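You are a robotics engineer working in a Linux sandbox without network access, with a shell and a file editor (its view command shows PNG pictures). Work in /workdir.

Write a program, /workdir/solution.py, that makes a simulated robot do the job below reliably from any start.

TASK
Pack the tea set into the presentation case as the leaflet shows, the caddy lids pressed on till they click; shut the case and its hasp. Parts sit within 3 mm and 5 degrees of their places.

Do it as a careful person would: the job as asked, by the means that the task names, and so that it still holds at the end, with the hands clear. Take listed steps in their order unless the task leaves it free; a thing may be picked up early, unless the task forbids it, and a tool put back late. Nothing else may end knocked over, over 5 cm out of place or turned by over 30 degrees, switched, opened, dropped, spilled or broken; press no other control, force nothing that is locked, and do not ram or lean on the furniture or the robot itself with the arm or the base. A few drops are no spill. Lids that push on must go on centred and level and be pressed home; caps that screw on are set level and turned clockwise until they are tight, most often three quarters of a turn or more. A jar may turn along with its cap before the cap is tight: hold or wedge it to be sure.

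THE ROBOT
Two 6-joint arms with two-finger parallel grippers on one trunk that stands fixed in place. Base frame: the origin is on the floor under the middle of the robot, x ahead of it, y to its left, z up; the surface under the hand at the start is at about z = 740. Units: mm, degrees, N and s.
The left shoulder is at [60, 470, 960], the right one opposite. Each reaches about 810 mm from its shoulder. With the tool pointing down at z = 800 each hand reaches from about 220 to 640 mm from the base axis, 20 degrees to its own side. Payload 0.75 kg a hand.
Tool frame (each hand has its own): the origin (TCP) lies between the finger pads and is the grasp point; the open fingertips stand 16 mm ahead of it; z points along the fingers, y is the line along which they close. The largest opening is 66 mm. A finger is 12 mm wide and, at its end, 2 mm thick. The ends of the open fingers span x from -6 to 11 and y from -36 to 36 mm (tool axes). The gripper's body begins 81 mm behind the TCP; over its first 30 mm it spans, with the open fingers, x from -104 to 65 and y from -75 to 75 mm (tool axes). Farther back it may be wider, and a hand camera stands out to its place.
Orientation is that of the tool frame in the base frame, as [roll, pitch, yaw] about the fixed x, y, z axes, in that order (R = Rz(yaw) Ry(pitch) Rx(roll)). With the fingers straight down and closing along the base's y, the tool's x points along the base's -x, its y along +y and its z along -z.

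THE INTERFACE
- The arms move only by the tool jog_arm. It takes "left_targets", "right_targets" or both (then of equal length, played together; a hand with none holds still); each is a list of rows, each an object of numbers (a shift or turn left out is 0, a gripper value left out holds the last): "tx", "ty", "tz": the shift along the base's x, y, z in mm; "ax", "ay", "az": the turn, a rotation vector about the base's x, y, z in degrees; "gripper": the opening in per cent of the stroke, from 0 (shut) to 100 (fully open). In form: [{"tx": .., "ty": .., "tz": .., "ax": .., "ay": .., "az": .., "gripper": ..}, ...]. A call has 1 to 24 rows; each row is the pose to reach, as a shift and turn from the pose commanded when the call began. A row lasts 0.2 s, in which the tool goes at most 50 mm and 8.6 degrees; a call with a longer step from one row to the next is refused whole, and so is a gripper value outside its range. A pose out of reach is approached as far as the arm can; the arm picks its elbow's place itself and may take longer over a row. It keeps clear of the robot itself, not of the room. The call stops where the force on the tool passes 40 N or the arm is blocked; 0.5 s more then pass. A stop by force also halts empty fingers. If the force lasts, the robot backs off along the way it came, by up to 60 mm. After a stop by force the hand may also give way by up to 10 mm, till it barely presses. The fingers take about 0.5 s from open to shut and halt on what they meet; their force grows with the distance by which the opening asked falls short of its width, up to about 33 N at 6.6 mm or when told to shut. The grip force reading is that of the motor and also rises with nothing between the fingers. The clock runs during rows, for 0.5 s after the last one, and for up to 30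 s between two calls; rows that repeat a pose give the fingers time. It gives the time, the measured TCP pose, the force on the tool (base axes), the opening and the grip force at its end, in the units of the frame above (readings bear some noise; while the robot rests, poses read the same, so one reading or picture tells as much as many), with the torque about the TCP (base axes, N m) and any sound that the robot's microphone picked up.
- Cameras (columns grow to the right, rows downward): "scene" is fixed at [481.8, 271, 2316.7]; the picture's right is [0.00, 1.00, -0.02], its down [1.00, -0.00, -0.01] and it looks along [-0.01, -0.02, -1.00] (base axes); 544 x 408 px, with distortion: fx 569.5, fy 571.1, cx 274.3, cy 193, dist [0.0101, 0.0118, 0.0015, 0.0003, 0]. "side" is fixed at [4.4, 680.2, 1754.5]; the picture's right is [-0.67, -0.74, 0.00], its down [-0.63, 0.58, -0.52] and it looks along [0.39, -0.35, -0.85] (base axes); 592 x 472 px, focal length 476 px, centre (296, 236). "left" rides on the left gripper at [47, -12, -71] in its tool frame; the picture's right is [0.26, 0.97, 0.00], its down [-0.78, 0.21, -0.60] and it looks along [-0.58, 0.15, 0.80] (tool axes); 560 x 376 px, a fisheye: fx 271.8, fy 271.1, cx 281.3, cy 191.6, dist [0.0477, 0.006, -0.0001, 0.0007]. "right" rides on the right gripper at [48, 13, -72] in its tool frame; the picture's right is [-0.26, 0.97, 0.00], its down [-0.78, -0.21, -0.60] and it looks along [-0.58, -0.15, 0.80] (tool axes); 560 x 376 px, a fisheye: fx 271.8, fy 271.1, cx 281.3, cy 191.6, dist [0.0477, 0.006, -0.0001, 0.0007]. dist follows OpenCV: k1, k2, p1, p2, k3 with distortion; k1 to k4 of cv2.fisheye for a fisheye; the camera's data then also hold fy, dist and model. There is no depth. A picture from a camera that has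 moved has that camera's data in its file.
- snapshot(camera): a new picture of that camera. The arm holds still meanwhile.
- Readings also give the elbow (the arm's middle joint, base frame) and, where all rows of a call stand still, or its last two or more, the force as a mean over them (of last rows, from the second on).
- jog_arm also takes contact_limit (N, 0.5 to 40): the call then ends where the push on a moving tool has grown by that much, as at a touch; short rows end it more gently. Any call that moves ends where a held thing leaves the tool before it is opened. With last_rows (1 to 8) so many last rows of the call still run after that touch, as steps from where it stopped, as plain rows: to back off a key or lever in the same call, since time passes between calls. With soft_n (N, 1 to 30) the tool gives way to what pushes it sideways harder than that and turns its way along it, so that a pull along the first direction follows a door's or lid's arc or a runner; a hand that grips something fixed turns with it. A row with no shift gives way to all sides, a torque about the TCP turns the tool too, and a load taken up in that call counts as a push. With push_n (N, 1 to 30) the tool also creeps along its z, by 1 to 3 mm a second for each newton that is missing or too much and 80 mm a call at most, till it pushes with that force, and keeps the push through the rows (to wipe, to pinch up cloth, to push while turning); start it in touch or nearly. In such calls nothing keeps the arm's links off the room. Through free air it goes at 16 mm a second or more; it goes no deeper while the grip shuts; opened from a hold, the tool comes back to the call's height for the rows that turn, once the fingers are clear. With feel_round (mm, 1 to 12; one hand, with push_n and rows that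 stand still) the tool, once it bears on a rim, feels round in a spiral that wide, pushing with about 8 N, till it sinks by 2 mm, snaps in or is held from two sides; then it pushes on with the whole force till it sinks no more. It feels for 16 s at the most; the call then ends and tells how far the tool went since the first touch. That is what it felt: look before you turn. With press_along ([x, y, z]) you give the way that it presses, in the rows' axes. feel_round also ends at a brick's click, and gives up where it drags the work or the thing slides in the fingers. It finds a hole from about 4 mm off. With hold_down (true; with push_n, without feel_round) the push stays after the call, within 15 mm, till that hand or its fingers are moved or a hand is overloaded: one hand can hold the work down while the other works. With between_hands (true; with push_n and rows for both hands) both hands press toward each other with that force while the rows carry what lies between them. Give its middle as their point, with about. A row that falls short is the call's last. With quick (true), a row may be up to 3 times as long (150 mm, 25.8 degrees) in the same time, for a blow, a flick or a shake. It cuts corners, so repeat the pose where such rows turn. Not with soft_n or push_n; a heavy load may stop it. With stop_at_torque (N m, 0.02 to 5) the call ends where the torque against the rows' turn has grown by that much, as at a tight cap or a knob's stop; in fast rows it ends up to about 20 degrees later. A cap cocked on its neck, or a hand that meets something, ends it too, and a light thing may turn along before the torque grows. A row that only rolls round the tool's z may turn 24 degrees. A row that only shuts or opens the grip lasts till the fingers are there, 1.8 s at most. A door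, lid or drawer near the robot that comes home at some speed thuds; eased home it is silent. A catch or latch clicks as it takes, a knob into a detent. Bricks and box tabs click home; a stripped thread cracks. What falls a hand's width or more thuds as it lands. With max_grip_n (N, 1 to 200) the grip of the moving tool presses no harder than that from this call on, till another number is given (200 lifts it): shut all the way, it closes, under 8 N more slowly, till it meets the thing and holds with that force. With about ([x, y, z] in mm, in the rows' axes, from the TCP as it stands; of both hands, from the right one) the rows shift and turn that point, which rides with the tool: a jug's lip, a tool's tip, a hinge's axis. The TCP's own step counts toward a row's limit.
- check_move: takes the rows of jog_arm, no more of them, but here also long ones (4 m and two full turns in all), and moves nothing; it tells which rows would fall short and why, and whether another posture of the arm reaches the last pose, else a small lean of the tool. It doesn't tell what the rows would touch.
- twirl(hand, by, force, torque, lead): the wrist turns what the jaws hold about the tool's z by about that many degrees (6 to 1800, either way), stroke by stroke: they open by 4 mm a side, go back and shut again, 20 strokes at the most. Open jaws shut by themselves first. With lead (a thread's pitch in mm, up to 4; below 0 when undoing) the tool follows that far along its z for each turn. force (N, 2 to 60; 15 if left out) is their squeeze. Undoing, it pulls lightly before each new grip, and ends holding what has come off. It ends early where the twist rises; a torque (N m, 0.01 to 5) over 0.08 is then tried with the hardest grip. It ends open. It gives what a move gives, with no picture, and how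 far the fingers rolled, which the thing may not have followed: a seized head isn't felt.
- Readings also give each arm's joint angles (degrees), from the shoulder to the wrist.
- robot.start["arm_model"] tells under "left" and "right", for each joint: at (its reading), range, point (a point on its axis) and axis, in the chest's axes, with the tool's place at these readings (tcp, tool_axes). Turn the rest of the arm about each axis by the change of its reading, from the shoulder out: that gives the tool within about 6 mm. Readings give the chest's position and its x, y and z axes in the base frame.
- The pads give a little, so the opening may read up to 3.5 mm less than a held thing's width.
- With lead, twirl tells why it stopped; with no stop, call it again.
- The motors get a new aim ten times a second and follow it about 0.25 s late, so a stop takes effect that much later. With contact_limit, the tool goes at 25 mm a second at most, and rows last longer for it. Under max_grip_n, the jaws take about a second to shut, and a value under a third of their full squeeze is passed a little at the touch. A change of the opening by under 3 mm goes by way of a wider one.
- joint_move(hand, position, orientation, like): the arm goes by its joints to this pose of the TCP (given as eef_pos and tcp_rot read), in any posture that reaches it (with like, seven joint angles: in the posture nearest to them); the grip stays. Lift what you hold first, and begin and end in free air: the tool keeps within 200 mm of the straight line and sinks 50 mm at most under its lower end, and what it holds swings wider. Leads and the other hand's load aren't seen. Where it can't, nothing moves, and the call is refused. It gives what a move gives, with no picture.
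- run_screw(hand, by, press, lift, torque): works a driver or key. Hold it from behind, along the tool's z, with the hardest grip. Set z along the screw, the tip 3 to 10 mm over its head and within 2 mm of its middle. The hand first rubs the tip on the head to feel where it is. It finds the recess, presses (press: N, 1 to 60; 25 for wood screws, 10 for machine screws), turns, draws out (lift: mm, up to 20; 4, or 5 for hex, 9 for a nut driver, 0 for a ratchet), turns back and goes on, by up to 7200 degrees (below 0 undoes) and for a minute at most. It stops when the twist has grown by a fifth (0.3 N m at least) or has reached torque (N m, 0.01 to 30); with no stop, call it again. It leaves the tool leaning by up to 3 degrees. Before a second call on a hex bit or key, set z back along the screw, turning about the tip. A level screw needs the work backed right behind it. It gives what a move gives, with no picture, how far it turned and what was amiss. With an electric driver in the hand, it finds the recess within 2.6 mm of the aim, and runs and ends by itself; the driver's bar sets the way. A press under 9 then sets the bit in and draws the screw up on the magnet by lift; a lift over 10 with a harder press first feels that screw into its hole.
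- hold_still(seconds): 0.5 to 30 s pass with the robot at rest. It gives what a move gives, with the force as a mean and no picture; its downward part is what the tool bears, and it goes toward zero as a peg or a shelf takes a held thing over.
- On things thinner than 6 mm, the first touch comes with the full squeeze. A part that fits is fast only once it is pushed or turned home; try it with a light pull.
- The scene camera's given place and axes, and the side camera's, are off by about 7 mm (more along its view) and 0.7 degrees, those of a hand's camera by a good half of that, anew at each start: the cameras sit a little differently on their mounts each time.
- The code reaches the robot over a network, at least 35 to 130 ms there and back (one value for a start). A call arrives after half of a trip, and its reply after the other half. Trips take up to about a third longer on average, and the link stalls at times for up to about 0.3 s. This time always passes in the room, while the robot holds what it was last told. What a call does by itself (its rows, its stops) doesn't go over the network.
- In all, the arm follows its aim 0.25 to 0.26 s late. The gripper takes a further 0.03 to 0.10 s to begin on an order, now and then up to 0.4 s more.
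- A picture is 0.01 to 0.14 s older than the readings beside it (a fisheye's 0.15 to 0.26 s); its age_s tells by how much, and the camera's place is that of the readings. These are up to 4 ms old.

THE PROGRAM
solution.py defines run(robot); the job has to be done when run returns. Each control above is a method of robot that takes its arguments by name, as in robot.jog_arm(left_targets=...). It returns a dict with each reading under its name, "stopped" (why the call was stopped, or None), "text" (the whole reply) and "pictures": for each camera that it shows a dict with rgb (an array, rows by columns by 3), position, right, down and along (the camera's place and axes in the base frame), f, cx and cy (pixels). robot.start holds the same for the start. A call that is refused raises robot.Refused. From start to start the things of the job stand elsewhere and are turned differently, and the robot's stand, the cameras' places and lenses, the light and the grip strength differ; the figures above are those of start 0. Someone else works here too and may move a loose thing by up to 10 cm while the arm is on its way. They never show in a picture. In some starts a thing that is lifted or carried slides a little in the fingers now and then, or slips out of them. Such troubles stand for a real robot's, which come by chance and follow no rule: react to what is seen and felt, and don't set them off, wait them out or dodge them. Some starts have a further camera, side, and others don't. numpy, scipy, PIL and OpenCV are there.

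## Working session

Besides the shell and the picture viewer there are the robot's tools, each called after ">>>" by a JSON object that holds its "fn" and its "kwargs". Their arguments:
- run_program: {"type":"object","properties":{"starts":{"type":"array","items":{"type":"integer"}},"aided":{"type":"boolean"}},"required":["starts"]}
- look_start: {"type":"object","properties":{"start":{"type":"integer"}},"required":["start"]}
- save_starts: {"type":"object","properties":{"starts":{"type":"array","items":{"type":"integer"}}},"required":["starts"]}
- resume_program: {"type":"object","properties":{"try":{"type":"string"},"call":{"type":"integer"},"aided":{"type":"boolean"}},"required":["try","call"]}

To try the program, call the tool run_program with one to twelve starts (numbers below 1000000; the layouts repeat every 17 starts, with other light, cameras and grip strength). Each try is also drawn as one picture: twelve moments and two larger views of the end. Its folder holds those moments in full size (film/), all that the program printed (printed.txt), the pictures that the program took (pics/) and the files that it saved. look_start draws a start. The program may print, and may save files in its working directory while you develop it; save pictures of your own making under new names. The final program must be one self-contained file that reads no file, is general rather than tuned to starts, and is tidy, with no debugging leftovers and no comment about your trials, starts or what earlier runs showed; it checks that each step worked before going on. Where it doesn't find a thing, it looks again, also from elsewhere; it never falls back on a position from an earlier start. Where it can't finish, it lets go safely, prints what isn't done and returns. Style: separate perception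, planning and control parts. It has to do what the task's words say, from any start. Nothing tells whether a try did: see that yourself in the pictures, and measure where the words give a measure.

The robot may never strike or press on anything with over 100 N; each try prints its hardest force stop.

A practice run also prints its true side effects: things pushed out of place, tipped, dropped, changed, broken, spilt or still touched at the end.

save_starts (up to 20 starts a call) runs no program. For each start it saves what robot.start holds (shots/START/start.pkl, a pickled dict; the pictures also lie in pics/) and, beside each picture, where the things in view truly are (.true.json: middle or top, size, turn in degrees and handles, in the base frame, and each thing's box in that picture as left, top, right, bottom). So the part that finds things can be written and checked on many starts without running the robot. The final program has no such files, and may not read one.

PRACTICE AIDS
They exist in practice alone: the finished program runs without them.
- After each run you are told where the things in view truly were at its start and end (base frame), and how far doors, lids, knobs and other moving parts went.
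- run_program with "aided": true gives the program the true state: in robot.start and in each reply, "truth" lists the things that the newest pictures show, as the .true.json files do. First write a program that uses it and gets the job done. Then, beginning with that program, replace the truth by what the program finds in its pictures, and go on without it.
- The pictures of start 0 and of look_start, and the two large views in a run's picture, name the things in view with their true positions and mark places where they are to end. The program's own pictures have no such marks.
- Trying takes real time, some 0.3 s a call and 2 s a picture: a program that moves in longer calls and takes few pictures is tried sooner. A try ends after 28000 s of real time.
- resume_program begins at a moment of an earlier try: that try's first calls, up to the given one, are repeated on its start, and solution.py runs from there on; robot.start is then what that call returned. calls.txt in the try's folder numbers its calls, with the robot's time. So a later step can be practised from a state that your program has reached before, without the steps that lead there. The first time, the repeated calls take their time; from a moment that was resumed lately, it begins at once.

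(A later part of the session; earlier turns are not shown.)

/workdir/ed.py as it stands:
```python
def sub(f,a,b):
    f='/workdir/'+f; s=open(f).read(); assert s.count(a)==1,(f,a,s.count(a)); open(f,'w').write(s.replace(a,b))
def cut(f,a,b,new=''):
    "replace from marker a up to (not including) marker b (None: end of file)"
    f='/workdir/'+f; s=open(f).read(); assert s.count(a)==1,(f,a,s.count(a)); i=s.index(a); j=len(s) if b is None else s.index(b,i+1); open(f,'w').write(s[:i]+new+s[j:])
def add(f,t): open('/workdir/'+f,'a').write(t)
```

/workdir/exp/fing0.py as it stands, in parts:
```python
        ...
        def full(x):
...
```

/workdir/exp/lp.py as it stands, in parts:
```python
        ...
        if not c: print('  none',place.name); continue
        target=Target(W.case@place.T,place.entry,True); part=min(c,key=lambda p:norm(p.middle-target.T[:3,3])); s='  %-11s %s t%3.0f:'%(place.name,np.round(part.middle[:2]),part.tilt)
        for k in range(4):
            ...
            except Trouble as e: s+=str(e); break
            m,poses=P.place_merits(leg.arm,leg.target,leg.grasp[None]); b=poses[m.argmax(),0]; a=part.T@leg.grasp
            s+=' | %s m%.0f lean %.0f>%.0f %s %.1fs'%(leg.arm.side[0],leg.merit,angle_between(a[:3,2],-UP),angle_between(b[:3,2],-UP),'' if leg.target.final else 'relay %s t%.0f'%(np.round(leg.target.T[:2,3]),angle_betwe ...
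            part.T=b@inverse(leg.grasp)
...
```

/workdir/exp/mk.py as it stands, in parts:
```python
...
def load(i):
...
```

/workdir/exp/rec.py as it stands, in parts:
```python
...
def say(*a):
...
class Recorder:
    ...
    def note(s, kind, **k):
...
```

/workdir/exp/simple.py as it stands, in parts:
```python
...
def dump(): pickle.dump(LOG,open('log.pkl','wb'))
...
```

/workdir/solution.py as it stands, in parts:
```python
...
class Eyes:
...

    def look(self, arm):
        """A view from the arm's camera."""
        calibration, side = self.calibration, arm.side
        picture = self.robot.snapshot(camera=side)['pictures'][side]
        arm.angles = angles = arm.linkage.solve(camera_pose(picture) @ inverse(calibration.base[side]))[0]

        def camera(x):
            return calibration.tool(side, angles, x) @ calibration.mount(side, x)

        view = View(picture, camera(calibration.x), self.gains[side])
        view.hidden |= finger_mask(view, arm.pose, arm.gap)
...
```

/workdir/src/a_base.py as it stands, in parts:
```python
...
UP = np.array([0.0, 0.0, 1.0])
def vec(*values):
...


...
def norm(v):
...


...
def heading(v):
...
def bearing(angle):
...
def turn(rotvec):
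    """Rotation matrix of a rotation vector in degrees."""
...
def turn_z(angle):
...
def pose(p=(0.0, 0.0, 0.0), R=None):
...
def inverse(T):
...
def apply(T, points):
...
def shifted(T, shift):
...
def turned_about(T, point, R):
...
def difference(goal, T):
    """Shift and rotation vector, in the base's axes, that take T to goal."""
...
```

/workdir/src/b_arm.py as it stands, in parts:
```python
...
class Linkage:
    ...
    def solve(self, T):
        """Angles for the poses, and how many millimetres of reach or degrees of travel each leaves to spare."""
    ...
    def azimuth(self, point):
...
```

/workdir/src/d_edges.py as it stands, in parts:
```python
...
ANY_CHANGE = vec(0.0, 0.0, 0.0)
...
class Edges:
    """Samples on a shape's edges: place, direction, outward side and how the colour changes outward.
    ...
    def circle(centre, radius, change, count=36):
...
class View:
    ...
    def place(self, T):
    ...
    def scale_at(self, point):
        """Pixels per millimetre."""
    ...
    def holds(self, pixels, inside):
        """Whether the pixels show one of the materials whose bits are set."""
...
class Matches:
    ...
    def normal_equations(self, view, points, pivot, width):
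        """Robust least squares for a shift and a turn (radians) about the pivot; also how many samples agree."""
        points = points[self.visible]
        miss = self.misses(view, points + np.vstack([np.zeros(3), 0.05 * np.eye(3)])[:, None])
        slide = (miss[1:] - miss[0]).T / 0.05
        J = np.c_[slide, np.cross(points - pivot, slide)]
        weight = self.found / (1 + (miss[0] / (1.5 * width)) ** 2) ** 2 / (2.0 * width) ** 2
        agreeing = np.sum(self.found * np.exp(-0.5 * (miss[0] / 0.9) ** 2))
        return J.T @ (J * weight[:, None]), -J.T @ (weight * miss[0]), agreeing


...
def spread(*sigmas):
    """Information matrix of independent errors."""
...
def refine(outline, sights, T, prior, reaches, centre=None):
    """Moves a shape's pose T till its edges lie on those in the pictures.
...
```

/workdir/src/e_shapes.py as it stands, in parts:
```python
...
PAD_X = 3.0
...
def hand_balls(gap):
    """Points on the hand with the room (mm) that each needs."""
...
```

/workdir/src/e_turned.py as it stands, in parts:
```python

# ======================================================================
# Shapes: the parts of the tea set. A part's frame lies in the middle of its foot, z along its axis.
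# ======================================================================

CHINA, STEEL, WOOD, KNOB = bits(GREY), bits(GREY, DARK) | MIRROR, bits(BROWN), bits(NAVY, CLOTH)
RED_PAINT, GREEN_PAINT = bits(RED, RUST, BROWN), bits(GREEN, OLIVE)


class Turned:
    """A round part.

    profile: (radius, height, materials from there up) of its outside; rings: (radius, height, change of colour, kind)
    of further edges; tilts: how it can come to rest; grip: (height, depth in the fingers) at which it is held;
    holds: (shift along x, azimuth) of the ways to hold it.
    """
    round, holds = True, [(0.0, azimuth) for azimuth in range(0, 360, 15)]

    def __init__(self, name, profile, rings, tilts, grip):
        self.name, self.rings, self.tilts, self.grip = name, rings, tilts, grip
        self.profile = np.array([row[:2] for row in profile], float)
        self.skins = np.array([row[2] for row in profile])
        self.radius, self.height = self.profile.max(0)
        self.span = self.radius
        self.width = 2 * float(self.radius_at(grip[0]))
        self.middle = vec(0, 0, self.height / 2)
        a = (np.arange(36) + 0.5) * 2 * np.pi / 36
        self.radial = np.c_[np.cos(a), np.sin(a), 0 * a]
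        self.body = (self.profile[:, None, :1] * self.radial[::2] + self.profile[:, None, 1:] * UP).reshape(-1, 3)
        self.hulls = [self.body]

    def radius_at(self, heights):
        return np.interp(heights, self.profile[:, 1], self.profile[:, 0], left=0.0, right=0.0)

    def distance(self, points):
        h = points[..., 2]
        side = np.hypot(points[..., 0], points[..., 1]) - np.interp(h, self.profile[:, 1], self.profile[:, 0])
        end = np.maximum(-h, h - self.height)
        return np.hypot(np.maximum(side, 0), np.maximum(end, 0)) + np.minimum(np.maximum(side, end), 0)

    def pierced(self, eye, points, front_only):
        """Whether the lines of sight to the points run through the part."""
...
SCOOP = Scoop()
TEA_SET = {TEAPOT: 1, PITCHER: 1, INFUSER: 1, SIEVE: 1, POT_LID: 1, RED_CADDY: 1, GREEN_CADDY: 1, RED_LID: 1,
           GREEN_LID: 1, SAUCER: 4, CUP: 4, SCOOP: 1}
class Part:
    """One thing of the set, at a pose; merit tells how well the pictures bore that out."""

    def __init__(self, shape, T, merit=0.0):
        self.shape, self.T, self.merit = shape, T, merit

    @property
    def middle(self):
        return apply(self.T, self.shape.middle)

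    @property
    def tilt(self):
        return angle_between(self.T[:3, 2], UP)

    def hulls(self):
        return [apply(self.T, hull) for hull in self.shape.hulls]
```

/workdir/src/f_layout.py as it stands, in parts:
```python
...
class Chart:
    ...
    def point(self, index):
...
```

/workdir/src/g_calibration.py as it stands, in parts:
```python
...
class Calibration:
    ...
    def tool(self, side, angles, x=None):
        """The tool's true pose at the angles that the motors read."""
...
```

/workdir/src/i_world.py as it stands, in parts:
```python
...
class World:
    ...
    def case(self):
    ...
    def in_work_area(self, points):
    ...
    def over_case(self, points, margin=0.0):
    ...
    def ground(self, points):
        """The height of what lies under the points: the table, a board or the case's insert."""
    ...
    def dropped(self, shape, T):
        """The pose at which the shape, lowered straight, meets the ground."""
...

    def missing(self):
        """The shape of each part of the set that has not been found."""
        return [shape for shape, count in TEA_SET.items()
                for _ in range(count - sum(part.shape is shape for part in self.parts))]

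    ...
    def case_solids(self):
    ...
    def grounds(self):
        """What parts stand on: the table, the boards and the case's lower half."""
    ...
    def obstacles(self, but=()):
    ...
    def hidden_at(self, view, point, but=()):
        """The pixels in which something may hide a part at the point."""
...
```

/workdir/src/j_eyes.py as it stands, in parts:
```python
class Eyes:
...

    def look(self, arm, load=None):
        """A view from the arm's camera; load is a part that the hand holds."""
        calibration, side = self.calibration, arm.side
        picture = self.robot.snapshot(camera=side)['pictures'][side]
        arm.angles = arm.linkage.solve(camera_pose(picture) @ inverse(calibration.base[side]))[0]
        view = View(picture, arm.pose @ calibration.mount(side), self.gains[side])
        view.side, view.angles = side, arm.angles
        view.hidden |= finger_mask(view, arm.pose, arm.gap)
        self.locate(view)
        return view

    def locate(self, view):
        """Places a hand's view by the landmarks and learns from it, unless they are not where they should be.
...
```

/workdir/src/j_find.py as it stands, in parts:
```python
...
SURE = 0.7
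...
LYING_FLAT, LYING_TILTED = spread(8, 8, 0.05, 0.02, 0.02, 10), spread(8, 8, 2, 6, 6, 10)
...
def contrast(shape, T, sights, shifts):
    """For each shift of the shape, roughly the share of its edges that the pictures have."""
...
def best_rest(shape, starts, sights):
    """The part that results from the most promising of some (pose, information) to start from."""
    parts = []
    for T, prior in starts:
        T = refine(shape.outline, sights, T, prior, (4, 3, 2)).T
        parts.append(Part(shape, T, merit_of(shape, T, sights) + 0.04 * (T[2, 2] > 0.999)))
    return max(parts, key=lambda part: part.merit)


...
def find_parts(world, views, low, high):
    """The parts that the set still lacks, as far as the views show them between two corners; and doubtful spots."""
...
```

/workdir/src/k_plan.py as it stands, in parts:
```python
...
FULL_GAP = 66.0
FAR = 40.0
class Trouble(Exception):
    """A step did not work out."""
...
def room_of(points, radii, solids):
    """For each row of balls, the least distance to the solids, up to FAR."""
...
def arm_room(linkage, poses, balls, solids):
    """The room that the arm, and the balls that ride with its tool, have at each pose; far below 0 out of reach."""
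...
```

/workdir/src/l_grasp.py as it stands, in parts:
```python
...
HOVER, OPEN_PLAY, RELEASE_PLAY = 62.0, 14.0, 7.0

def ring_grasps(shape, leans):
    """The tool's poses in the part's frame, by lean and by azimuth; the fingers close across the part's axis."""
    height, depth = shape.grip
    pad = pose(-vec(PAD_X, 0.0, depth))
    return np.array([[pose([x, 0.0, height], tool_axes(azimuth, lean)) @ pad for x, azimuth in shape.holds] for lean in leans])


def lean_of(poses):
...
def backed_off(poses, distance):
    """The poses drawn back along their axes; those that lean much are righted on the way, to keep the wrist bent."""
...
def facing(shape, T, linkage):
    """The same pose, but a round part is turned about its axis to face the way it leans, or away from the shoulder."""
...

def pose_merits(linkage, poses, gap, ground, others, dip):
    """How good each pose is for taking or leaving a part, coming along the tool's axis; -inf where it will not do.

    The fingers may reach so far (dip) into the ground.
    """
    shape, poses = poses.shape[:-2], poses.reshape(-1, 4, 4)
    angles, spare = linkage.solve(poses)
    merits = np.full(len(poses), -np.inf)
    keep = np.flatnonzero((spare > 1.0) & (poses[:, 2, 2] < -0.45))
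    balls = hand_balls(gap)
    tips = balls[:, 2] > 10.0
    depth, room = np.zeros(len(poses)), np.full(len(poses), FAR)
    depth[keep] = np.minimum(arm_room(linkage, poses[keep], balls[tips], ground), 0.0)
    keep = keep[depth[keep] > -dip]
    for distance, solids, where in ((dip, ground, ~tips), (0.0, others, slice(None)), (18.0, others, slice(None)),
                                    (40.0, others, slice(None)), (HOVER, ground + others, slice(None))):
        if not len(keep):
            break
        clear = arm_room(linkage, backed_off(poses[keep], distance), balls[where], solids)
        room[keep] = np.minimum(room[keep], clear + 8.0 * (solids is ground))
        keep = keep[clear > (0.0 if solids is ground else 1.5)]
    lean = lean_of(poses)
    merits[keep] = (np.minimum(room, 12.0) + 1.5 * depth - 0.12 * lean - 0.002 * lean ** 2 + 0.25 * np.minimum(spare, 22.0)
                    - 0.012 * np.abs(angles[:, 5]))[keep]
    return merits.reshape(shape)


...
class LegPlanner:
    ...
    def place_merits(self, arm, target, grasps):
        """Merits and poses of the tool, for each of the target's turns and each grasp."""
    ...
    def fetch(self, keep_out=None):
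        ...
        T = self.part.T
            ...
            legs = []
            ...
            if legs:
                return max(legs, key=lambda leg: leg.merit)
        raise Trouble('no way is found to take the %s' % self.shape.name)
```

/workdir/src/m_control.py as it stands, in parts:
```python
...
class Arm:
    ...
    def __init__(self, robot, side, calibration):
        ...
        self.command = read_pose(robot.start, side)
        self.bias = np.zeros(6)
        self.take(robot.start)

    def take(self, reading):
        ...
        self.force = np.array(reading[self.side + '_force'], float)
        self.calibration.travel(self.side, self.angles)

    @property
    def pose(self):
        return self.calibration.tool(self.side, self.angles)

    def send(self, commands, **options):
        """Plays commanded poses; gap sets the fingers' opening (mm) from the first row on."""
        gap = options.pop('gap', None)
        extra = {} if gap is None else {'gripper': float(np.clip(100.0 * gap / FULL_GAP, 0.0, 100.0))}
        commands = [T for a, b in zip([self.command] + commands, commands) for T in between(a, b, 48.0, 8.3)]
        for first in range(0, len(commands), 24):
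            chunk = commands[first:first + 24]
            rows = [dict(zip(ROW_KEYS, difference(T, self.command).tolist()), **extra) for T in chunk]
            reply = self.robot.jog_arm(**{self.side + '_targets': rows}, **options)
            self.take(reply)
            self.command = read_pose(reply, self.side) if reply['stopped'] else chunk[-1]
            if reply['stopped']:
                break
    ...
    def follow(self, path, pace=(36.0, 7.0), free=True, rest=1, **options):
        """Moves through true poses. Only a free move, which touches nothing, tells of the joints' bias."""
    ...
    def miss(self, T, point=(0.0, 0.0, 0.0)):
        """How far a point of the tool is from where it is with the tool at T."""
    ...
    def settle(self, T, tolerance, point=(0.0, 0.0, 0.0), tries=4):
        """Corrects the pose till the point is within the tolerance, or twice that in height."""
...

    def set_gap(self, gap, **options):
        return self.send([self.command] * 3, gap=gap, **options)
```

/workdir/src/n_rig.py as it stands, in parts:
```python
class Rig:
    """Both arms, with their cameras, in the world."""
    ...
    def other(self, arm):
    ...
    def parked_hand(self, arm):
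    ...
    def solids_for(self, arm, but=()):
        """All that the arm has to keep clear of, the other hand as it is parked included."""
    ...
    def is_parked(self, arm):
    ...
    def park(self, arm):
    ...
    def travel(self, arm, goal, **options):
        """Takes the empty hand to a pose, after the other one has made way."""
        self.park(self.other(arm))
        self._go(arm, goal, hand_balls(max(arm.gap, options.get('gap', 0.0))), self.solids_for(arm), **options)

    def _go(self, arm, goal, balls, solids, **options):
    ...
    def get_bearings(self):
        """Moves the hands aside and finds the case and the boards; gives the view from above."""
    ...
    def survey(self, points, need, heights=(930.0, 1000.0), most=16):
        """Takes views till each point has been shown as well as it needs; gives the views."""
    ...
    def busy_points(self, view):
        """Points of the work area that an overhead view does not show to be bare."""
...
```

```bash
cd /workdir; ./py - <<'EOF'
from ed import *
cut('src/l_grasp.py',"def pose_merits",None,'''def pose_risks(linkage, poses, gap, ground, others, dip):
    """How risky each pose is for taking or leaving a part, coming along the tool's axis; inf where it will not do.

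    The fingers may reach so far (dip) into the ground.
    """
    shape, poses = poses.shape[:-2], poses.reshape(-1, 4, 4)
    angles, spare = linkage.solve(poses)
    lean = lean_of(poses)
    keep = np.flatnonzero((spare > 1.0) & (lean < 63.0))
    balls = hand_balls(gap)
    tips = balls[:, 2] > 10.0
    depth, room = np.zeros(len(poses)), np.full(len(poses), FAR)
    depth[keep] = np.minimum(arm_room(linkage, poses[keep], balls[tips], ground), 0.0)
    keep = keep[depth[keep] > -dip]
    for distance, solids, where in ((dip, ground, ~tips), (0.0, others, slice(None)), (18.0, others, slice(None)),
                                    (40.0, others, slice(None)), (HOVER, ground + others, slice(None))):
        if len(keep):
            clear = arm_room(linkage, backed_off(poses[keep], distance), balls[where], solids)
            room[keep] = np.minimum(room[keep], clear + 8.0 * (solids is ground))
            keep = keep[clear > (0.0 if solids is ground else 1.5)]
    merits = (np.minimum(room, 12.0) + 1.5 * depth - 0.12 * lean - 0.002 * lean ** 2 + 0.25 * np.minimum(spare, 22.0)
              - 0.012 * np.abs(angles[:, 5]))
    risks = np.full(len(poses), np.inf)
    risks[keep] = np.exp(-merits[keep] / 6.0)
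    return risks.reshape(shape)


class Target:
    """Where a part is to be set down: on the ground, or at its place in the case."""

    def __init__(self, T, place=None):
        self.T, self.place = T, place
        self.entry = place.entry if place else 0.0

    def poses(self, shape, linkage):
        """The target's pose, in each of the turns about the upright that will do."""
        turns = [0.0, 180.0] if shape is SCOOP else [0.0]
        if shape.round and self.T[2, 2] > 0.5:
            turns = np.arange(0, 360, 15.0) + linkage.azimuth(self.T[:3, 3]) - heading(self.T[:3, 0])
        return np.array([turned_about(self.T, self.T[:3, 3], turn_z(angle)) for angle in turns])


class Leg:
    """One carry: the arm, its grasp, and where the part is set down."""

    def __init__(self, risk, arm, grasp, target):
        self.risk, self.arm, self.grasp, self.target = risk, arm, grasp, target


def safest(legs):
    return min((leg for leg in legs if leg), key=lambda leg: leg.risk, default=None)


class LegPlanner:
    """Finds carries for one part among the others."""

    def __init__(self, rig, part):
        self.rig, self.world, self.part, self.shape = rig, rig.world, part, part.shape
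        self.ground = rig.world.grounds()
        self.others = {arm: rig.world.obstacles([part]) + [rig.parked_hand(rig.other(arm))] for arm in rig.arms}
        self.leans = np.arange(-100, 101, 10) if part.tilt > 35 else np.r_[-55:-44:5, -40:41:10, 45:56:5]
        self.grasps = ring_grasps(self.shape, self.leans)
        self.known = {}

    def pick_risks(self, arm, T):
        key = arm, T.tobytes()
        if key not in self.known:
            poses = facing(self.shape, T, arm.linkage) @ self.grasps
            self.known[key] = pose_risks(arm.linkage, poses, opening(self.shape, OPEN_PLAY), self.ground, self.others[arm], 1.0)
        return self.known[key]

    def place_risks(self, arm, target, grasps):
        """Risks and poses of the tool, for each of the target's turns and each grasp."""
        poses = target.poses(self.shape, arm.linkage)[:, None] @ grasps
        others = [solid for solid in self.others[arm] if solid.distance(apply(solid.to_own, target.T[:3, 3])) > 1.0]
        return pose_risks(arm.linkage, poses, opening(self.shape, RELEASE_PLAY), self.ground, others, 5.0), poses

    def arrival_risks(self, arm, target):
        """For each grasp, the risk of the best way to set the part down."""
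        key = arm, target
        if key not in self.known:
            alike = self.shape.round and target.T[2, 2] > 0.999
            grasps = self.grasps[:, :1] if alike else self.grasps
            risks = self.place_risks(arm, target, grasps.reshape(-1, 4, 4))[0].min(0).reshape(grasps.shape[:2])
            self.known[key] = risks * (2.0 if target.place else 1.0)
        return self.known[key]

    def leg(self, T, target):
        """The best single carry from the pose T to the target, or None."""
        legs = []
        for arm in self.rig.arms:
            if max(arm.linkage.distance(T[:3, 3]), arm.linkage.distance(target.T[:3, 3])) < 775.0:
                risks = self.pick_risks(arm, T)
                if np.isfinite(risks).any():
                    risks = risks + self.arrival_risks(arm, target) + 0.002 * np.abs(self.leans)[:, None] * (T[2, 2] > 0.8)
                if np.isfinite(risks).any():
                    grasp = facing(self.shape, T, arm.linkage) @ self.grasps[np.unravel_index(risks.argmin(), risks.shape)]
                    legs.append(Leg(risks.min() + 0.04 * self.rig.is_parked(arm), arm, inverse(T) @ grasp, target))
        return safest(legs)

    def free_spots(self, cost, count, keep_out=None):
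        """Level spots with room around them, the cheapest first and some way apart."""
        world, radius = self.world, self.shape.span
        points = world.middle + np.stack(np.meshgrid(np.arange(-176, 260, 8.0), np.arange(-520, 520, 12.0), [0.0]), -1).reshape(-1, 3)
        points[:, 2] = world.ground(points)
        ring = Edges.circle(np.zeros(3), radius + 4.0, ANY_CHANGE, 8).point
        around = points[:, None] + ring
        level = np.all(world.ground(around) == points[:, 2:], 1) & world.in_work_area(around).all(1)
        points = points[level & ~world.over_case(points)]
        column = points[:, None] + UP * vec(6, 20, 40, 70)[:, None]
        room = room_of(column, radius, world.obstacles([self.part]) + world.case_solids())
        costs = cost(points) - 2.0 * np.minimum(room, 30.0)
        costs[room < 8.0] = np.inf
        if keep_out is not None:
            costs[keep_out(points, radius)] = np.inf
        spots = []
        while len(spots) < count and np.isfinite(costs.min()):
            spots.append(points[costs.argmin()])
            costs[np.linalg.norm(points - spots[-1], axis=1) < 55.0] = np.inf
        return spots

    def rests(self, spot, tilt, azimuth):
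        """Targets on the ground at the spot, with the part tilted by so much, in the turns that differ."""
        turns = [0.0] if self.shape.round and tilt < 45 else np.arange(0, 180 if self.shape is SCOOP else 360, 45.0)
        for yaw in turns:
            T = pose(spot, turn_z(azimuth + yaw) @ turn([0.0, tilt, 0.0]))
            if tilt > 45:
                T = shifted(T, (spot - apply(T, self.shape.middle)) * vec(1, 1, 0))
            yield Target(self.world.dropped(self.shape, T))

    def by_way_of(self, relay, target):
        """The first of two legs, with the risk of both."""
        second = self.leg(relay.T, target)
        first = second and self.leg(self.part.T, relay)
        return first and Leg(first.risk + second.risk + 0.25, first.arm, first.grasp, relay)

    def nearest_linkage(self, T):
        return min((arm.linkage for arm in self.rig.arms), key=lambda linkage: linkage.distance(T[:3, 3]))

    def plan(self, target):
        """The first leg of the best way to the target: straight there, or by way of a free spot."""
        best = self.leg(self.part.T, target)
        ends = [self.nearest_linkage(T).shoulder for T in (self.part.T, target.T)]

        def stretch(points):
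            return np.max([np.abs(np.linalg.norm((points - end)[:, :2], axis=1) - 400.0) for end in ends], 0)

        if not best or best.risk > 0.9:
            for number, spot in enumerate(self.free_spots(stretch, 6)):
                best = safest([best] + [self.by_way_of(relay, target) for relay in self.rests(spot, 0.0, 0.0)])
                if best and best.risk < 1.0 + number:
                    break
        return best or self.fetch()

    def fetch(self, keep_out=None):
        """A leg that takes the part to where its arm works best: upright if that can be, else lying handily."""
        T, linkage = self.part.T, self.nearest_linkage(self.part.T)
        spots = self.free_spots(lambda points: np.abs(np.linalg.norm((points - linkage.shoulder)[:, :2], axis=1) - 420.0)
                                + 0.2 * np.linalg.norm(points - T[:3, 3], axis=1), 5, keep_out)
        tipped = [18.0] + [tilt for tilt in self.shape.tilts if tilt % 180] if self.part.tilt > 35 else []
        for tilt in [0.0] + tipped:
            best = None
            for spot in spots:
                righted = next(self.rests(spot, 18.0, 0.0))
                best = safest([best] + [self.by_way_of(rest, righted) if tilt > 45 else self.leg(T, rest)
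                                        for rest in self.rests(spot, tilt, linkage.azimuth(spot))])
                if best and best.risk < 0.5:
                    break
            if best:
                return best
        raise Trouble('no way is found to take the %s' % self.shape.name)
''')
sub('src/l_grasp.py',"def ring_grasps",'''def opening(shape, play):
    return min(shape.width + play, FULL_GAP)


def ring_grasps''')
sub('exp/lp.py',"Target(W.case@place.T,place.entry,True)","Target(W.case@place.T,place)")
sub('exp/lp.py',"P.place_merits(","P.place_risks(");sub('exp/lp.py',"m.argmax()","m.argmin()");sub('exp/lp.py',"m%.0f lean","r%.2f lean");sub('exp/lp.py',"leg.merit","leg.risk")
s=open('exp/lp.py').read().replace('leg.target.final','leg.target.place'); open('exp/lp.py','w').write(s)
EOF
./py exp/lp.py 3 13 14
```

```text
layout 3 [529.43  21.4  740.  ] -90 [504.  10. 740.]
  teapot      [358. 286.] t  0: | l r1.14 lean 10>10  1.8s
  pitcher     [409. 385.] t  0: | l r0.92 lean 30>30  0.6s
  infuser     [603. 258.] t  0: | l r0.36 lean 20>20  0.2s
  sieve       [602. 536.] t  0: | l r0.74 lean 30>30  0.1s
  teapot lid  [510. 324.] t  0: | l r0.39 lean 20>20  0.2s
  red caddy   [590. 396.] t  0: | l r1.06 lean 0>0 relay [328.  54.] t0 0.6s | r r0.66 lean 30>30  0.2s
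  green caddy [321. 394.] t  0: | l r0.83 lean 0>0 relay [328.  -6.] t0 0.4s | r r0.43 lean 20>20  0.2s
  red lid     [417. 450.] t  0: | l r1.22 lean 0>0 relay [328.  54.] t0 0.5s | r r0.82 lean 30>30  0.2s
  green lid   [671. 352.] t  0: | l r0.87 lean 10>10 relay [328.  -6.] t0 0.3s | r r0.37 lean 20>20  0.2s
  saucer 1    [ 533. -199.] t  0: | r r0.67 lean 0>0 relay [328.  -6.] t0 0.5s | l r0.27 lean 0>0  0.3s
  saucer 2    [ 518. -291.] t  0: | r r0.84 lean 0>0 relay [328.  -6.] t0 0.5s | l r0.44 lean 10>10  0.3s
  saucer 3    [ 385. -335.] t  0: | r r0.67 lean 20>20  0.2s
  saucer 4    [ 645. -409.] t  0: | r r0.41 lean 10>10  0.2s
  cup 1       [ 353. -108.] t  0: | l r0.40 lean 20>20  0.4s
  cup 2       [ 318. -240.] t 64: | r r1.22 lean 14>50  0.8s
  cup 3       [ 772. -259.] t  0: | r r2.26 lean 55>55  1.1s
  cup 4       [ 542. -456.] t 61: | r r0.54 lean 31>30  0.3s
  scoop       [ 457. -452.] t  0: | r r2.37 lean 0>0 relay [352.  -6.] t0 2.4s | l r1.96 lean 10>10  2.0s
layout 13 [468.26  72.12 740.  ] -90 [466.  68. 740.]
  teapot      [302. 469.] t  0: | l r0.54 lean 0>0  0.1s
  pitcher     [585. 319.] t  0: | l r0.36 lean 20>20  0.2s
  infuser     [415. 377.] t  0: | l r0.23 lean 0>0  0.3s
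  sieve       [494. 316.] t  0: | l r0.35 lean 10>10  0.3s
  teapot lid  [263. 378.] t  0: | l r0.29 lean 10>10  0.2s
  red caddy   [305. 146.] t  0: | r r0.61 lean 30>30  0.2s
  green caddy [554. 580.] t  0: | l r0.83 lean 0>0 relay [290. -20.] t0 0.4s | r r0.43 lean 20>20  0.3s
  red lid     [578. 448.] t  0: | l r0.58 lean 30>30  0.2s
  green lid   [499. 497.] t  0: | l r0.83 lean 0>0 relay [290. -20.] t0 0.3s | r r0.44 lean 20>20  0.2s
  saucer 1    [299.  64.] t  0: | l r0.27 lean 0>0  0.3s
  saucer 2    [ 288. -288.] t  0: | r r0.67 lean 0>0 relay [290.   4.] t0 0.6s | l r0.27 lean 0>0  0.4s
  saucer 3    [ 727. -213.] t  0: | r r1.50 lean 40>40 relay [290. -56.] t0 0.7s | l r0.38 lean 0>0  0.4s
  saucer 4    [ 575. -360.] t  0: | r r0.34 lean 0>0  0.3s
  cup 1       [ 431. -177.] t  0: | r r0.60 lean 0>0 relay [290.   4.] t0 0.7s | l r0.20 lean 0>0  0.5s
  cup 2       [ 695. -105.] t  0:no way is found to take the cup
  cup 3       [ 454. -262.] t  0: | r r0.37 lean 20>20  0.3s
  cup 4       [ 351. -400.] t  0: | r r0.22 lean 0>0  0.4s
  scoop       [ 455. -376.] t  0: | r r4.67 lean 20>20  2.4s
layout 14 [494.49 -31.94 740.  ] -87 [456. -26. 740.]
  teapot      [297. 424.] t  0: | l r1.23 lean 10>10  2.3s
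  pitcher     [437. 488.] t  0: | l r0.84 lean 0>0 relay [280.  18.] t0 0.4s | r r0.43 lean 20>20  0.3s
  infuser     [319. 244.] t  0: | l r0.38 lean 20>20  0.2s
  sieve       [468. 208.] t  0: | l r0.84 lean 0>0 relay [280.  18.] t0 0.5s | r r0.44 lean 20>20  0.3s
  teapot lid  [290.  87.] t  0: | l r0.42 lean 20>20  0.2s
  red caddy   [550. 487.] t  0: | l r0.83 lean 0>0 relay [280.  18.] t0 0.4s | r r0.43 lean 20>20  0.2s
  green caddy [498. 358.] t  0: | l r0.68 lean 0>0 relay [280.  18.] t0 0.4s | r r0.28 lean 0>0  0.2s
  red lid     [608. 322.] t  0: | l r0.79 lean 0>0 relay [280.  18.] t0 0.4s | r r0.37 lean 10>10  0.2s
  green lid   [552. 234.] t  0: | l r0.78 lean 0>0 relay [280.  18.] t0 0.3s | r r0.38 lean 10>10  0.2s
  saucer 1    [302. -55.] t  0: | l r0.30 lean 0>0  0.3s
  saucer 2    [ 530. -336.] t  0: | r r0.60 lean 10>10  0.3s
  saucer 3    [ 333. -332.] t  0: | r r0.31 lean 0>0  0.3s
  saucer 4    [ 482. -493.] t 12: | r r0.29 lean 12>0  0.3s
  cup 1       [ 691. -257.] t  0: | r r0.68 lean 30>30  0.1s
  cup 2       [ 424. -346.] t  0: | r r0.34 lean 10>10  0.3s
  cup 3       [ 658. -341.] t 63: | r r0.64 lean 7>52 relay [ 472. -390.] t18 14.6s | r r0.21 lean 0>0  0.3s
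  cup 4       [ 352. -516.] t 65: | r r0.56 lean 35>30  0.3s
  scoop       [ 271. -245.] t  0:no way is found to take the scoop
```

```bash
cd /workdir; ./py - <<'EOF'
from ed import *
sub('src/d_edges.py',"        agreeing = np.sum(self.found * np.exp(-0.5 * (miss[0] / 0.9) ** 2))\n",
"""        leeway = np.maximum(0.9, 0.5 * view.lens.f[0] / np.linalg.norm(points - view.eye, axis=1))
        agreeing = np.sum(self.found * np.exp(-0.5 * (miss[0] / leeway) ** 2))
""")
sub('src/j_find.py',"""        T = refine(shape.outline, sights, T, prior, (4, 3, 2)).T
        parts""","""        close = sights[0][0].scale_at(T[:3, 3]) > 1.3
        T = refine(shape.outline, sights, T, prior, (7, 5) * close + (4, 3, 2)).T
        parts""")
sub('src/e_turned.py','''    """One thing of the set, at a pose; merit tells how well the pictures bore that out."""

    def __init__(self, shape, T, merit=0.0):
        self.shape, self.T, self.merit = shape, T, merit
''','''    """One thing of the set, at a pose; merit tells how well the pictures bore that out; place is where it is packed."""

    def __init__(self, shape, T, merit=0.0):
        self.shape, self.T, self.merit, self.place = shape, T, merit, None
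''')
sub('src/j_eyes.py','''    def look(self, arm, load=None):
        """A view from the arm's camera; load is a part that the hand holds."""
''','''    def look(self, arm):
        """A view from the arm's camera; it also tells how the part in the hand sits there."""
''')
sub('src/j_eyes.py',"""        self.locate(view)
        return view

    def locate""","""        if arm.load:
            seen = see_in_hand(view, arm.pose, arm.load.shape, arm.hold)
            arm.load.merit = seen.merit
            arm.carry(arm.load, inverse(arm.pose) @ seen.T)
        case = self.world.case
        self.locate(view)
        self.world.follow_case(case)
        arm.carry(arm.load, arm.hold)
        return view

    def locate""")
sub('src/i_world.py',"    def missing(self):",'''    def follow_case(self, before):
        """Packed parts go along with the case, whose pose was as given."""
        for part in self.parts:
            if part.place:
                part.T = self.case @ inverse(before) @ part.T

    def packed(self, place):
        return next((part for part in self.parts if part.place is place), None)

    def missing(self):''')
open('src/j_track.py','w').write('''

# ======================================================================
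# Perception: a known part in one close view
# ======================================================================

def disc(reach, step):
    """Level shifts up to the reach."""
    axis = np.arange(-(reach // step), reach // step + 1) * step
    shifts = np.stack(np.meshgrid(axis, axis, [0.0]), -1).reshape(-1, 3)
    return shifts[np.linalg.norm(shifts, axis=1) <= reach]


class Sunk:
    """A shape as it shows when it stands so deep in something."""

    def __init__(self, shape, depth):
        self.shape, self.depth, self.middle = shape, depth, shape.middle

    def outline(self, eye):
        edges = self.shape.outline(eye)
        return edges[edges.point[:, 2] > self.depth]


def see_again(world, view, part, reach=14.0):
    """The part as the view shows it, within reach of where it was and resting as it did."""
    shape, shifts = part.shape, disc(reach, 1.5)
    sights = [(view, world.hidden_at(view, part.middle, [part]))]
    turns = [0.0] if shape.round and abs(part.T[2, 2]) > 0.9 else [0.0, -9.0, 9.0]
    prior = spread(8, 8, 0.7, 0.02, 0.02, 10) if abs(part.T[2, 2]) > 0.9999 else LYING_TILTED
    starts = []
    for angle in turns:
        T = turned_about(part.T, part.middle, turn_z(angle))
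        starts.append((shifted(T, shifts[contrast(shape, T, sights, shifts).argmax()]), prior))
    return best_rest(shape, starts, sights)


def see_packed(world, view, part, place):
    """The part as the view shows it at or near its place."""
    sights = [(view, world.hidden_at(view, apply(part.T, UP * part.shape.height), [part] + world.beneath(place)))]
    shape = Sunk(part.shape, place.entry + 1.0)
    seen = best_rest(shape, [(shifted(part.T, UP * lift), spread(4, 4, 3, 5, 5, 6)) for lift in (0.0, place.entry)], sights)
    return Part(part.shape, seen.T, seen.merit)


def see_in_hand(view, tool, shape, hold):
    """The part as the view shows it between the fingers; hold is the pose that it should have in the tool's frame."""
    T, sights = tool @ hold, [(view, view.hidden)]
    pad = apply(tool, [PAD_X, 0.0, shape.grip[1]])
    at_pad = np.kron(np.eye(2), tool[:3, :3].T)
    at_pad[:3, 3:] = tool[:3, :3].T @ np.radians(np.cross(np.eye(3), pad - T[:3, 3])).T
    prior = at_pad.T @ spread(4, 0.6, 4, 2.5, 8, 3) @ at_pad
    best = Part(shape, T)
    shifts = disc(10.0, 1.5)[:, [0, 2, 1]] @ tool[:3, :3].T
    for angle in (0.0, -10.0, 10.0, -22.0, 22.0):
        start = turned_about(T, pad, turn(angle * tool[:3, 1]))
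        start = shifted(start, shifts[contrast(shape, start, sights, shifts).argmax()])
        fit = refine(shape.outline, sights, start, prior, (9, 6, 4, 3, 2), T)
        if fit.support > best.merit + 0.03:
            best = Part(shape, fit.T, fit.support)
        if best.merit > SURE:
            break
    return best
''')
sub('src/i_world.py',"    def missing(self):",'''    def beneath(self, place):
        """The packed parts on which the one at this place stands."""
        return [self.packed(place.base)] + self.beneath(place.base) if place and place.base else []

    def missing(self):''')
sub('src/m_control.py',"""        self.bias = np.zeros(6)
""","""        self.bias = np.zeros(6)
        self.load, self.hold = None, None
""")
sub('src/m_control.py',"""        self.calibration.travel(self.side, self.angles)

""",'''        self.calibration.travel(self.side, self.angles)
        self.carry(self.load, self.hold)

    def carry(self, part, hold):
        """From now on the part, if any, rides with the tool, at the pose hold in its frame."""
        self.load, self.hold = part, hold
        if part:
            part.T = self.pose @ hold

    def balls(self, gap=0.0):
        """The hand, with the fingers at least so wide, and its load, as balls in the tool's frame."""
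        balls = hand_balls(max(self.gap, gap))
        if self.load:
            points = apply(self.hold, np.vstack(self.load.shape.hulls))
            balls = np.vstack([balls, np.c_[points, np.zeros(len(points))]])
        return balls

''')
cut('src/m_control.py',"    def set_gap",None,'''    def set_gap(self, gap, **options):
        return self.send([self.command], gap=gap, **options)
''')
sub('src/n_rig.py','''        """Takes the empty hand to a pose, after the other one has made way."""
        self.park(self.other(arm))
        self._go(arm, goal, hand_balls(max(arm.gap, options.get('gap', 0.0))), self.solids_for(arm), **options)
''','''        """Takes the hand and its load to a pose, after the other one has made way."""
        self.park(self.other(arm))
        self._go(arm, goal, arm.balls(options.get('gap', 0.0)), self.solids_for(arm, [arm.load]), **options)
''')
open('src/o_handle.py','w').write('''

# ======================================================================
# Control: taking parts and setting them down
# ======================================================================

GRIP_FORCE = 20.0
CREEP = (10.0, 4.0)


class Handler:
    """Carries parts, one leg at a time."""

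    def __init__(self, rig):
        self.rig, self.world, self.eyes = rig, rig.world, rig.eyes

    def take(self, part, leg):
        arm, shape = leg.arm, part.shape
        self.rig.travel(arm, backed_off(part.T @ leg.grasp, HOVER), gap=opening(shape, OPEN_PLAY))
        view = self.eyes.look(arm)
        seen = see_again(self.world, view, part)
        dev_view('hover', view, seen, part)  #DEV
        part.T = seen.T
        goal = part.T @ leg.grasp
        ahead = apply(inverse(leg.grasp), shape.body)
        near = backed_off(goal, min(21.0 - ahead[np.abs(ahead[:, 0]) < 16.0, 2].min(), HOVER))
        arm.follow([near], rest=2)
        say('   near', arm.miss(near))  #DEV
        arm.settle(near, 1.5)
        arm.follow([goal], CREEP, rest=2)
        say('   goal', arm.miss(goal))  #DEV
        arm.settle(goal, 2.0, tries=1)
        arm.set_gap(0.0, max_grip_n=GRIP_FORCE)
        say('   grip', arm.miss(goal), 'gap', arm.gap, 'width', shape.width)  #DEV
        if not shape.width - 6.0 < arm.gap < shape.width + 3.0:
            raise Trouble('the %s is not between the fingers' % shape.name)
        hold = inverse(arm.pose) @ part.T
        hold[1, 3] -= apply(hold, UP * shape.grip[0])[1]
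        arm.carry(part, hold)
        arm.follow([shifted(arm.pose, UP * 24.0)], CREEP, free=False)

    def put(self, arm, target):
        part, world = arm.load, self.world
        risks, poses = LegPlanner(self.rig, part).place_risks(arm, target, inverse(arm.hold)[None])
        in_case = inverse(world.case) @ poses[risks.argmin(), 0] @ arm.hold
        say('   put risk', risks.min())  #DEV

        def tool_at(height):
            return shifted(world.case @ in_case, UP * height) @ inverse(arm.hold)

        def foot():
            return arm.hold[:3, 3]

        self.rig.travel(arm, tool_at(target.entry + 16.0))
        for height in (8.0, 4.0):
            before = arm.hold  #DEV
            view = self.eyes.look(arm)
            dev_view('held', view, part, Part(part.shape, arm.pose @ before))  #DEV
            arm.follow([tool_at(target.entry + height)], CREEP, rest=2)
            say('   above', arm.miss(tool_at(target.entry + height), foot()))  #DEV
        say('   settled', arm.settle(tool_at(target.entry + 4.0), 0.8, foot()), arm.miss(tool_at(target.entry + 4.0), foot()))  #DEV
        self.lower(arm, tool_at(0.0), target.entry)
        arm.set_gap(opening(part.shape, RELEASE_PLAY))
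        arm.carry(None, None)
        part.T, part.place = world.case @ in_case, target.place
        arm.follow([backed_off(arm.pose, 20.0), backed_off(arm.pose, HOVER)], (20.0, 6.0), rest=2)
        view = self.eyes.look(arm)
        seen = see_packed(world, view, part, target.place) if target.place else see_again(world, view, part)
        dev_view('left', view, seen, part)  #DEV
        if not target.place:
            part.T = seen.T

    def lower(self, arm, seat, entry):
        """Lowers the load till the tool is at the seat, feeling round if it meets the rim."""
        foot = arm.hold[:3, 3]
        aim = shifted(seat, UP * max(entry - 9.0, -2.0))
        arm.follow([aim], CREEP, free=False, rest=2)
        say('   lowered', arm.miss(seat, foot), 'entry', entry)  #DEV
        for radius in (1.3, 2.6):
            if entry == 0.0 or arm.miss(seat, foot)[2] < entry - 3.5:
                break
            arm.follow([shifted(aim, radius * bearing(angle)) for angle in range(0, 400, 45)] + [aim], free=False)
            say('   felt round', radius, arm.miss(seat, foot))  #DEV
        if arm.miss(seat, foot)[2] > 1.0:
            arm.follow([shifted(seat, UP * -2.0)], CREEP, free=False, rest=2)
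            say('   seated', arm.miss(seat, foot))  #DEV
''')
EOF
cat > exp/wrap.py <<'EOF'

class _Saver(_pickle.Pickler):
    def persistent_id(s, o):
        if isinstance(o, Recorder): return ('robot',)
        if isinstance(o, type) and globals().get(o.__name__) is o and o.__module__ == Recorder.__module__: return ('g', o.__name__)
        if isinstance(o, (Turned, Scoop)): return ('s', o.name)
        if isinstance(o, Place): return ('p', o.name)
class _Loader(_pickle.Unpickler):
    def persistent_load(s, k):
        if k[0] == 'robot': return s.robot
        if k[0] == 'g': return globals()[k[1]]
        return next(x for x in (TEA_SET if k[0] == 's' else PLACES) if x.name == k[1])
_DEV = {}
def checkpoint(job, label=''):
    robot = _DEV['robot']; n = robot.n + _DEV.get('base', 0)
    say('== checkpoint', n, label, 't', robot.last['time_s'], 'cpu %.0f' % time.process_time())
    import gzip
    with gzip.open('ck%d.pkl' % n, 'wb', 1) as f: _Saver(f, 4).dump(job)
def load_checkpoint(path, robot):
    import gzip
    L = _Loader(gzip.open(path, 'rb')); L.robot = robot
    return L.load()
def dev_begin(robot):
    "gives the recorder and the resumed job, if any"
    import os, re
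    robot = _DEV['robot'] = Recorder(robot); job = None
    if robot.start['time_s'] > 0:
        run, n = open('/workdir/resume.txt').read().split()
        _DEV['base'] = int(n); job = load_checkpoint('/workdir/runs/%s/ck%s.pkl' % (run, n), robot)
    return robot, job
def dev_view(kind, view, seen, was):
    robot = _DEV['robot']; d = difference(seen.T, was.T)
    say('   %s #%d %s merit %.2f d %s tilt %.1f' % (kind, robot.n, seen.shape.name, seen.merit, d, seen.tilt), {k[0]: '%d/%d' % tuple(v) for k, v in view.support.items()}, view.astray or '')
    robot.note('view', what=kind, shape=seen.shape.name, T=seen.T, was=was.T, cam=view.T, merit=seen.merit, hidden=np.packbits(view.hidden))
EOF
cat > exp/e9.py <<'EOF'

class Job:
    def __init__(self, robot):
        self.rig = Rig(robot); self.handler = Handler(self.rig); self.done = []
    def work(self):
        rig, W = self.rig, self.rig.world
        if not W.parts:
            top = rig.get_bearings(); pts = rig.busy_points(top); views = rig.survey(pts, np.full(len(pts), 2.0))
            W.parts, doubt = find_parts(W, views, W.middle[:2] + (-230, -600), W.middle[:2] + (400, 580))
        for place in PLACES:
            if place.name in self.done: continue
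            checkpoint(self, place.name); self.done.append(place.name)
            c = [p for p in W.parts if p.shape is place.shape and not p.place]
            if not c: continue
            part = min(c, key=lambda p: norm(p.middle - (W.case @ place.T)[:3, 3]))
            for k in range(3):
                try: leg = LegPlanner(rig, part).plan(Target(W.case @ place.T, place))
                except Trouble as e: say(e); break
                say(' leg', place.name, leg.arm.side, 'risk %.2f' % leg.risk, 'lean %.0f' % lean_of(part.T @ leg.grasp), 'tilt %.0f' % part.tilt, 'final' if leg.target.place else leg.target.T[:3, 3])
                try: self.handler.take(part, leg)
                except Trouble as e:
                    say(e); leg.arm.set_gap(66); leg.arm.follow([backed_off(leg.arm.pose, HOVER)]); break
                self.handler.put(leg.arm, leg.target)
                if part.place: break
        checkpoint(self, 'end')
        for arm in rig.arms: rig.park(arm)
def run(robot):
    robot, job = dev_begin(robot)
    (job or Job(robot)).work()
EOF
./build exp/rec.py exp/wrap.py exp/e9.py
```

```text
2474 solution.py
```

>>> {"fn": "run_program", "kwargs": {"starts": [9,13], "aided": true}}

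```text
start 9: the program crashed; ended at 64 s after 34 calls; force stops 0; side effects: none; picture: runs/014_start9/film.png
truly, at the start (base frame, mm): presentation case middle [471.0, -30.0, 762.0], turned -90.0 degrees; teapot middle [570.0, 477.0, 765.0], turned -144.0 degrees; infuser middle [443.0, 200.0, 764.0], turned -156.0 degrees; teapot lid middle [275.0, 170.0, 756.0], turned -84.0 degrees; pitcher middle [359.0, 422.0, 773.0], turned 174.0 degrees; tea sieve middle [445.0, 327.0, 757.0], turned 31.0 degrees; red caddy middle [550.0, 279.0, 777.0], turned -43.0 degrees; green caddy middle [595.0, 372.0, 777.0], turned -44.0 degrees; bamboo saucer middle [299.0, 91.0, 747.0], turned -158.0 degrees; flowered cup middle [391.0, -499.0, 760.0], turned -42.0 degrees; bamboo saucer middle [334.0, -276.0, 755.0], turned 95.0 degrees; flowered cup middle [305.0, -141.0, 757.0], turned 135.0 degrees; bamboo saucer middle [283.0, -349.0, 753.0], turned 85.0 degrees; flowered cup middle [540.0, -321.0, 765.0], turned -151.0 degrees; bamboo saucer middle [383.0, -378.0, 755.0], turned 16.0 degrees; flowered cup middle [491.0, -526.0, 757.0], turned -1.0 degrees
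truly, at the end (base frame, mm): presentation case middle [471.0, -30.0, 762.0], turned -90.0 degrees; teapot middle [570.0, 477.0, 765.0], turned -144.0 degrees; infuser middle [443.0, 200.0, 764.0], turned -156.0 degrees; teapot lid middle [275.0, 170.0, 756.0], turned -84.0 degrees; pitcher middle [359.0, 422.0, 773.0], turned 174.0 degrees; tea sieve middle [445.0, 327.0, 757.0], turned 31.0 degrees; red caddy middle [550.0, 279.0, 777.0], turned -43.0 degrees; green caddy middle [595.0, 372.0, 777.0], turned -44.0 degrees; bamboo saucer middle [299.0, 91.0, 747.0], turned -158.0 degrees; flowered cup middle [391.0, -499.0, 760.0], turned -42.0 degrees; bamboo saucer middle [334.0, -276.0, 755.0], turned 95.0 degrees; flowered cup middle [305.0, -141.0, 757.0], turned 135.0 degrees; bamboo saucer middle [283.0, -349.0, 753.0], turned 85.0 degrees; flowered cup middle [540.0, -321.0, 765.0], turned -151.0 degrees; bamboo saucer middle [383.0, -378.0, 755.0], turned 16.0 degrees; flowered cup middle [491.0, -526.0, 757.0], turned -1.0 degrees
Traceback (most recent call last):
  File "solution.py", line 2474, in run
    (job or Job(robot)).work()
    ~~~~~~~~~~~~~~~~~~~~~~~~^^
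  File "solution.py", line 2454, in work
    W.parts, doubt = find_parts(W, views, W.middle[:2] + (-230, -600), W.middle[:2] + (400, 580))
                     ~~~~~~~~~~^^^^^^^^^^^^^^^^^^^^^^^^^^^^^^^^^^^^^^^^^^^^^^^^^^^^^^^^^^^^^^^^^^
  File "solution.py", line 1675, in find_parts
    parts = identify(world, best_sights(world, views, spot, 4), spot, [shape for shape in shapes if shape in missing])
  File "solution.py", line 1663, in identify
    part = best_rest(shape, starts, sights)
  File "solution.py", line 1635, in best_rest
    T = refine(shape.outline, sights, T, prior, (7, 5) * close + (4, 3, 2)).T
                                                ~~~~~~~^~~~~~~
TypeError: can't multiply sequence by non-int of type 'numpy.bool'

start 13: the program crashed; ended at 57 s after 30 calls; force stops 0; side effects: none; picture: runs/014_start13/film.png
truly, at the start (base frame, mm): presentation case middle [471.0, 70.0, 762.0], turned -90.0 degrees; teapot middle [311.0, 467.0, 773.0], turned -153.0 degrees; infuser middle [422.0, 374.0, 764.0], turned -137.0 degrees; teapot lid middle [270.0, 375.0, 752.0], turned 99.0 degrees; pitcher middle [591.0, 316.0, 773.0], turned -70.0 degrees; tea sieve middle [501.0, 313.0, 757.0], turned -9.0 degrees; red caddy middle [312.0, 143.0, 769.0], turned 26.0 degrees; green caddy middle [560.0, 575.0, 769.0], turned 66.0 degrees; bamboo saucer middle [306.0, 62.0, 747.0], turned -72.0 degrees; flowered cup middle [437.0, -179.0, 765.0], turned -13.0 degrees; bamboo saucer middle [294.0, -288.0, 755.0], turned -62.0 degrees; flowered cup middle [357.0, -400.0, 765.0], turned -144.0 degrees; bamboo saucer middle [579.0, -360.0, 755.0], turned 161.0 degrees; flowered cup middle [700.0, -104.0, 757.0], turned -117.0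 degrees; bamboo saucer middle [732.0, -213.0, 747.0], turned -118.0 degrees; flowered cup middle [459.0, -262.0, 765.0], turned 46.0 degrees
truly, at the end (base frame, mm): presentation case middle [471.0, 70.0, 762.0], turned -90.0 degrees; teapot middle [311.0, 467.0, 773.0], turned -153.0 degrees; infuser middle [422.0, 374.0, 764.0], turned -137.0 degrees; teapot lid middle [270.0, 375.0, 752.0], turned 99.0 degrees; pitcher middle [591.0, 316.0, 773.0], turned -70.0 degrees; tea sieve middle [501.0, 313.0, 757.0], turned -9.0 degrees; red caddy middle [312.0, 143.0, 769.0], turned 26.0 degrees; green caddy middle [560.0, 575.0, 769.0], turned 66.0 degrees; bamboo saucer middle [306.0, 62.0, 747.0], turned -72.0 degrees; flowered cup middle [437.0, -179.0, 765.0], turned -13.0 degrees; bamboo saucer middle [294.0, -288.0, 755.0], turned -62.0 degrees; flowered cup middle [357.0, -400.0, 765.0], turned -144.0 degrees; bamboo saucer middle [579.0, -360.0, 755.0], turned 161.0 degrees; flowered cup middle [700.0, -104.0, 757.0], turned -117.0 degrees; bamboo saucer middle [732.0, -213.0, 747.0], turned -118.0 degrees; flowered cup middle [459.0, -262.0, 765.0], turned 46.0 degrees
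Traceback (most recent call last):
  File "solution.py", line 2474, in run
    (job or Job(robot)).work()
    ~~~~~~~~~~~~~~~~~~~~~~~~^^
  File "solution.py", line 2454, in work
    W.parts, doubt = find_parts(W, views, W.middle[:2] + (-230, -600), W.middle[:2] + (400, 580))
                     ~~~~~~~~~~^^^^^^^^^^^^^^^^^^^^^^^^^^^^^^^^^^^^^^^^^^^^^^^^^^^^^^^^^^^^^^^^^^
  File "solution.py", line 1675, in find_parts
    parts = identify(world, best_sights(world, views, spot, 4), spot, [shape for shape in shapes if shape in missing])
  File "solution.py", line 1663, in identify
    part = best_rest(shape, starts, sights)
  File "solution.py", line 1635, in best_rest
    T = refine(shape.outline, sights, T, prior, (7, 5) * close + (4, 3, 2)).T
                                                ~~~~~~~^~~~~~~
TypeError: can't multiply sequence by non-int of type 'numpy.bool'
```

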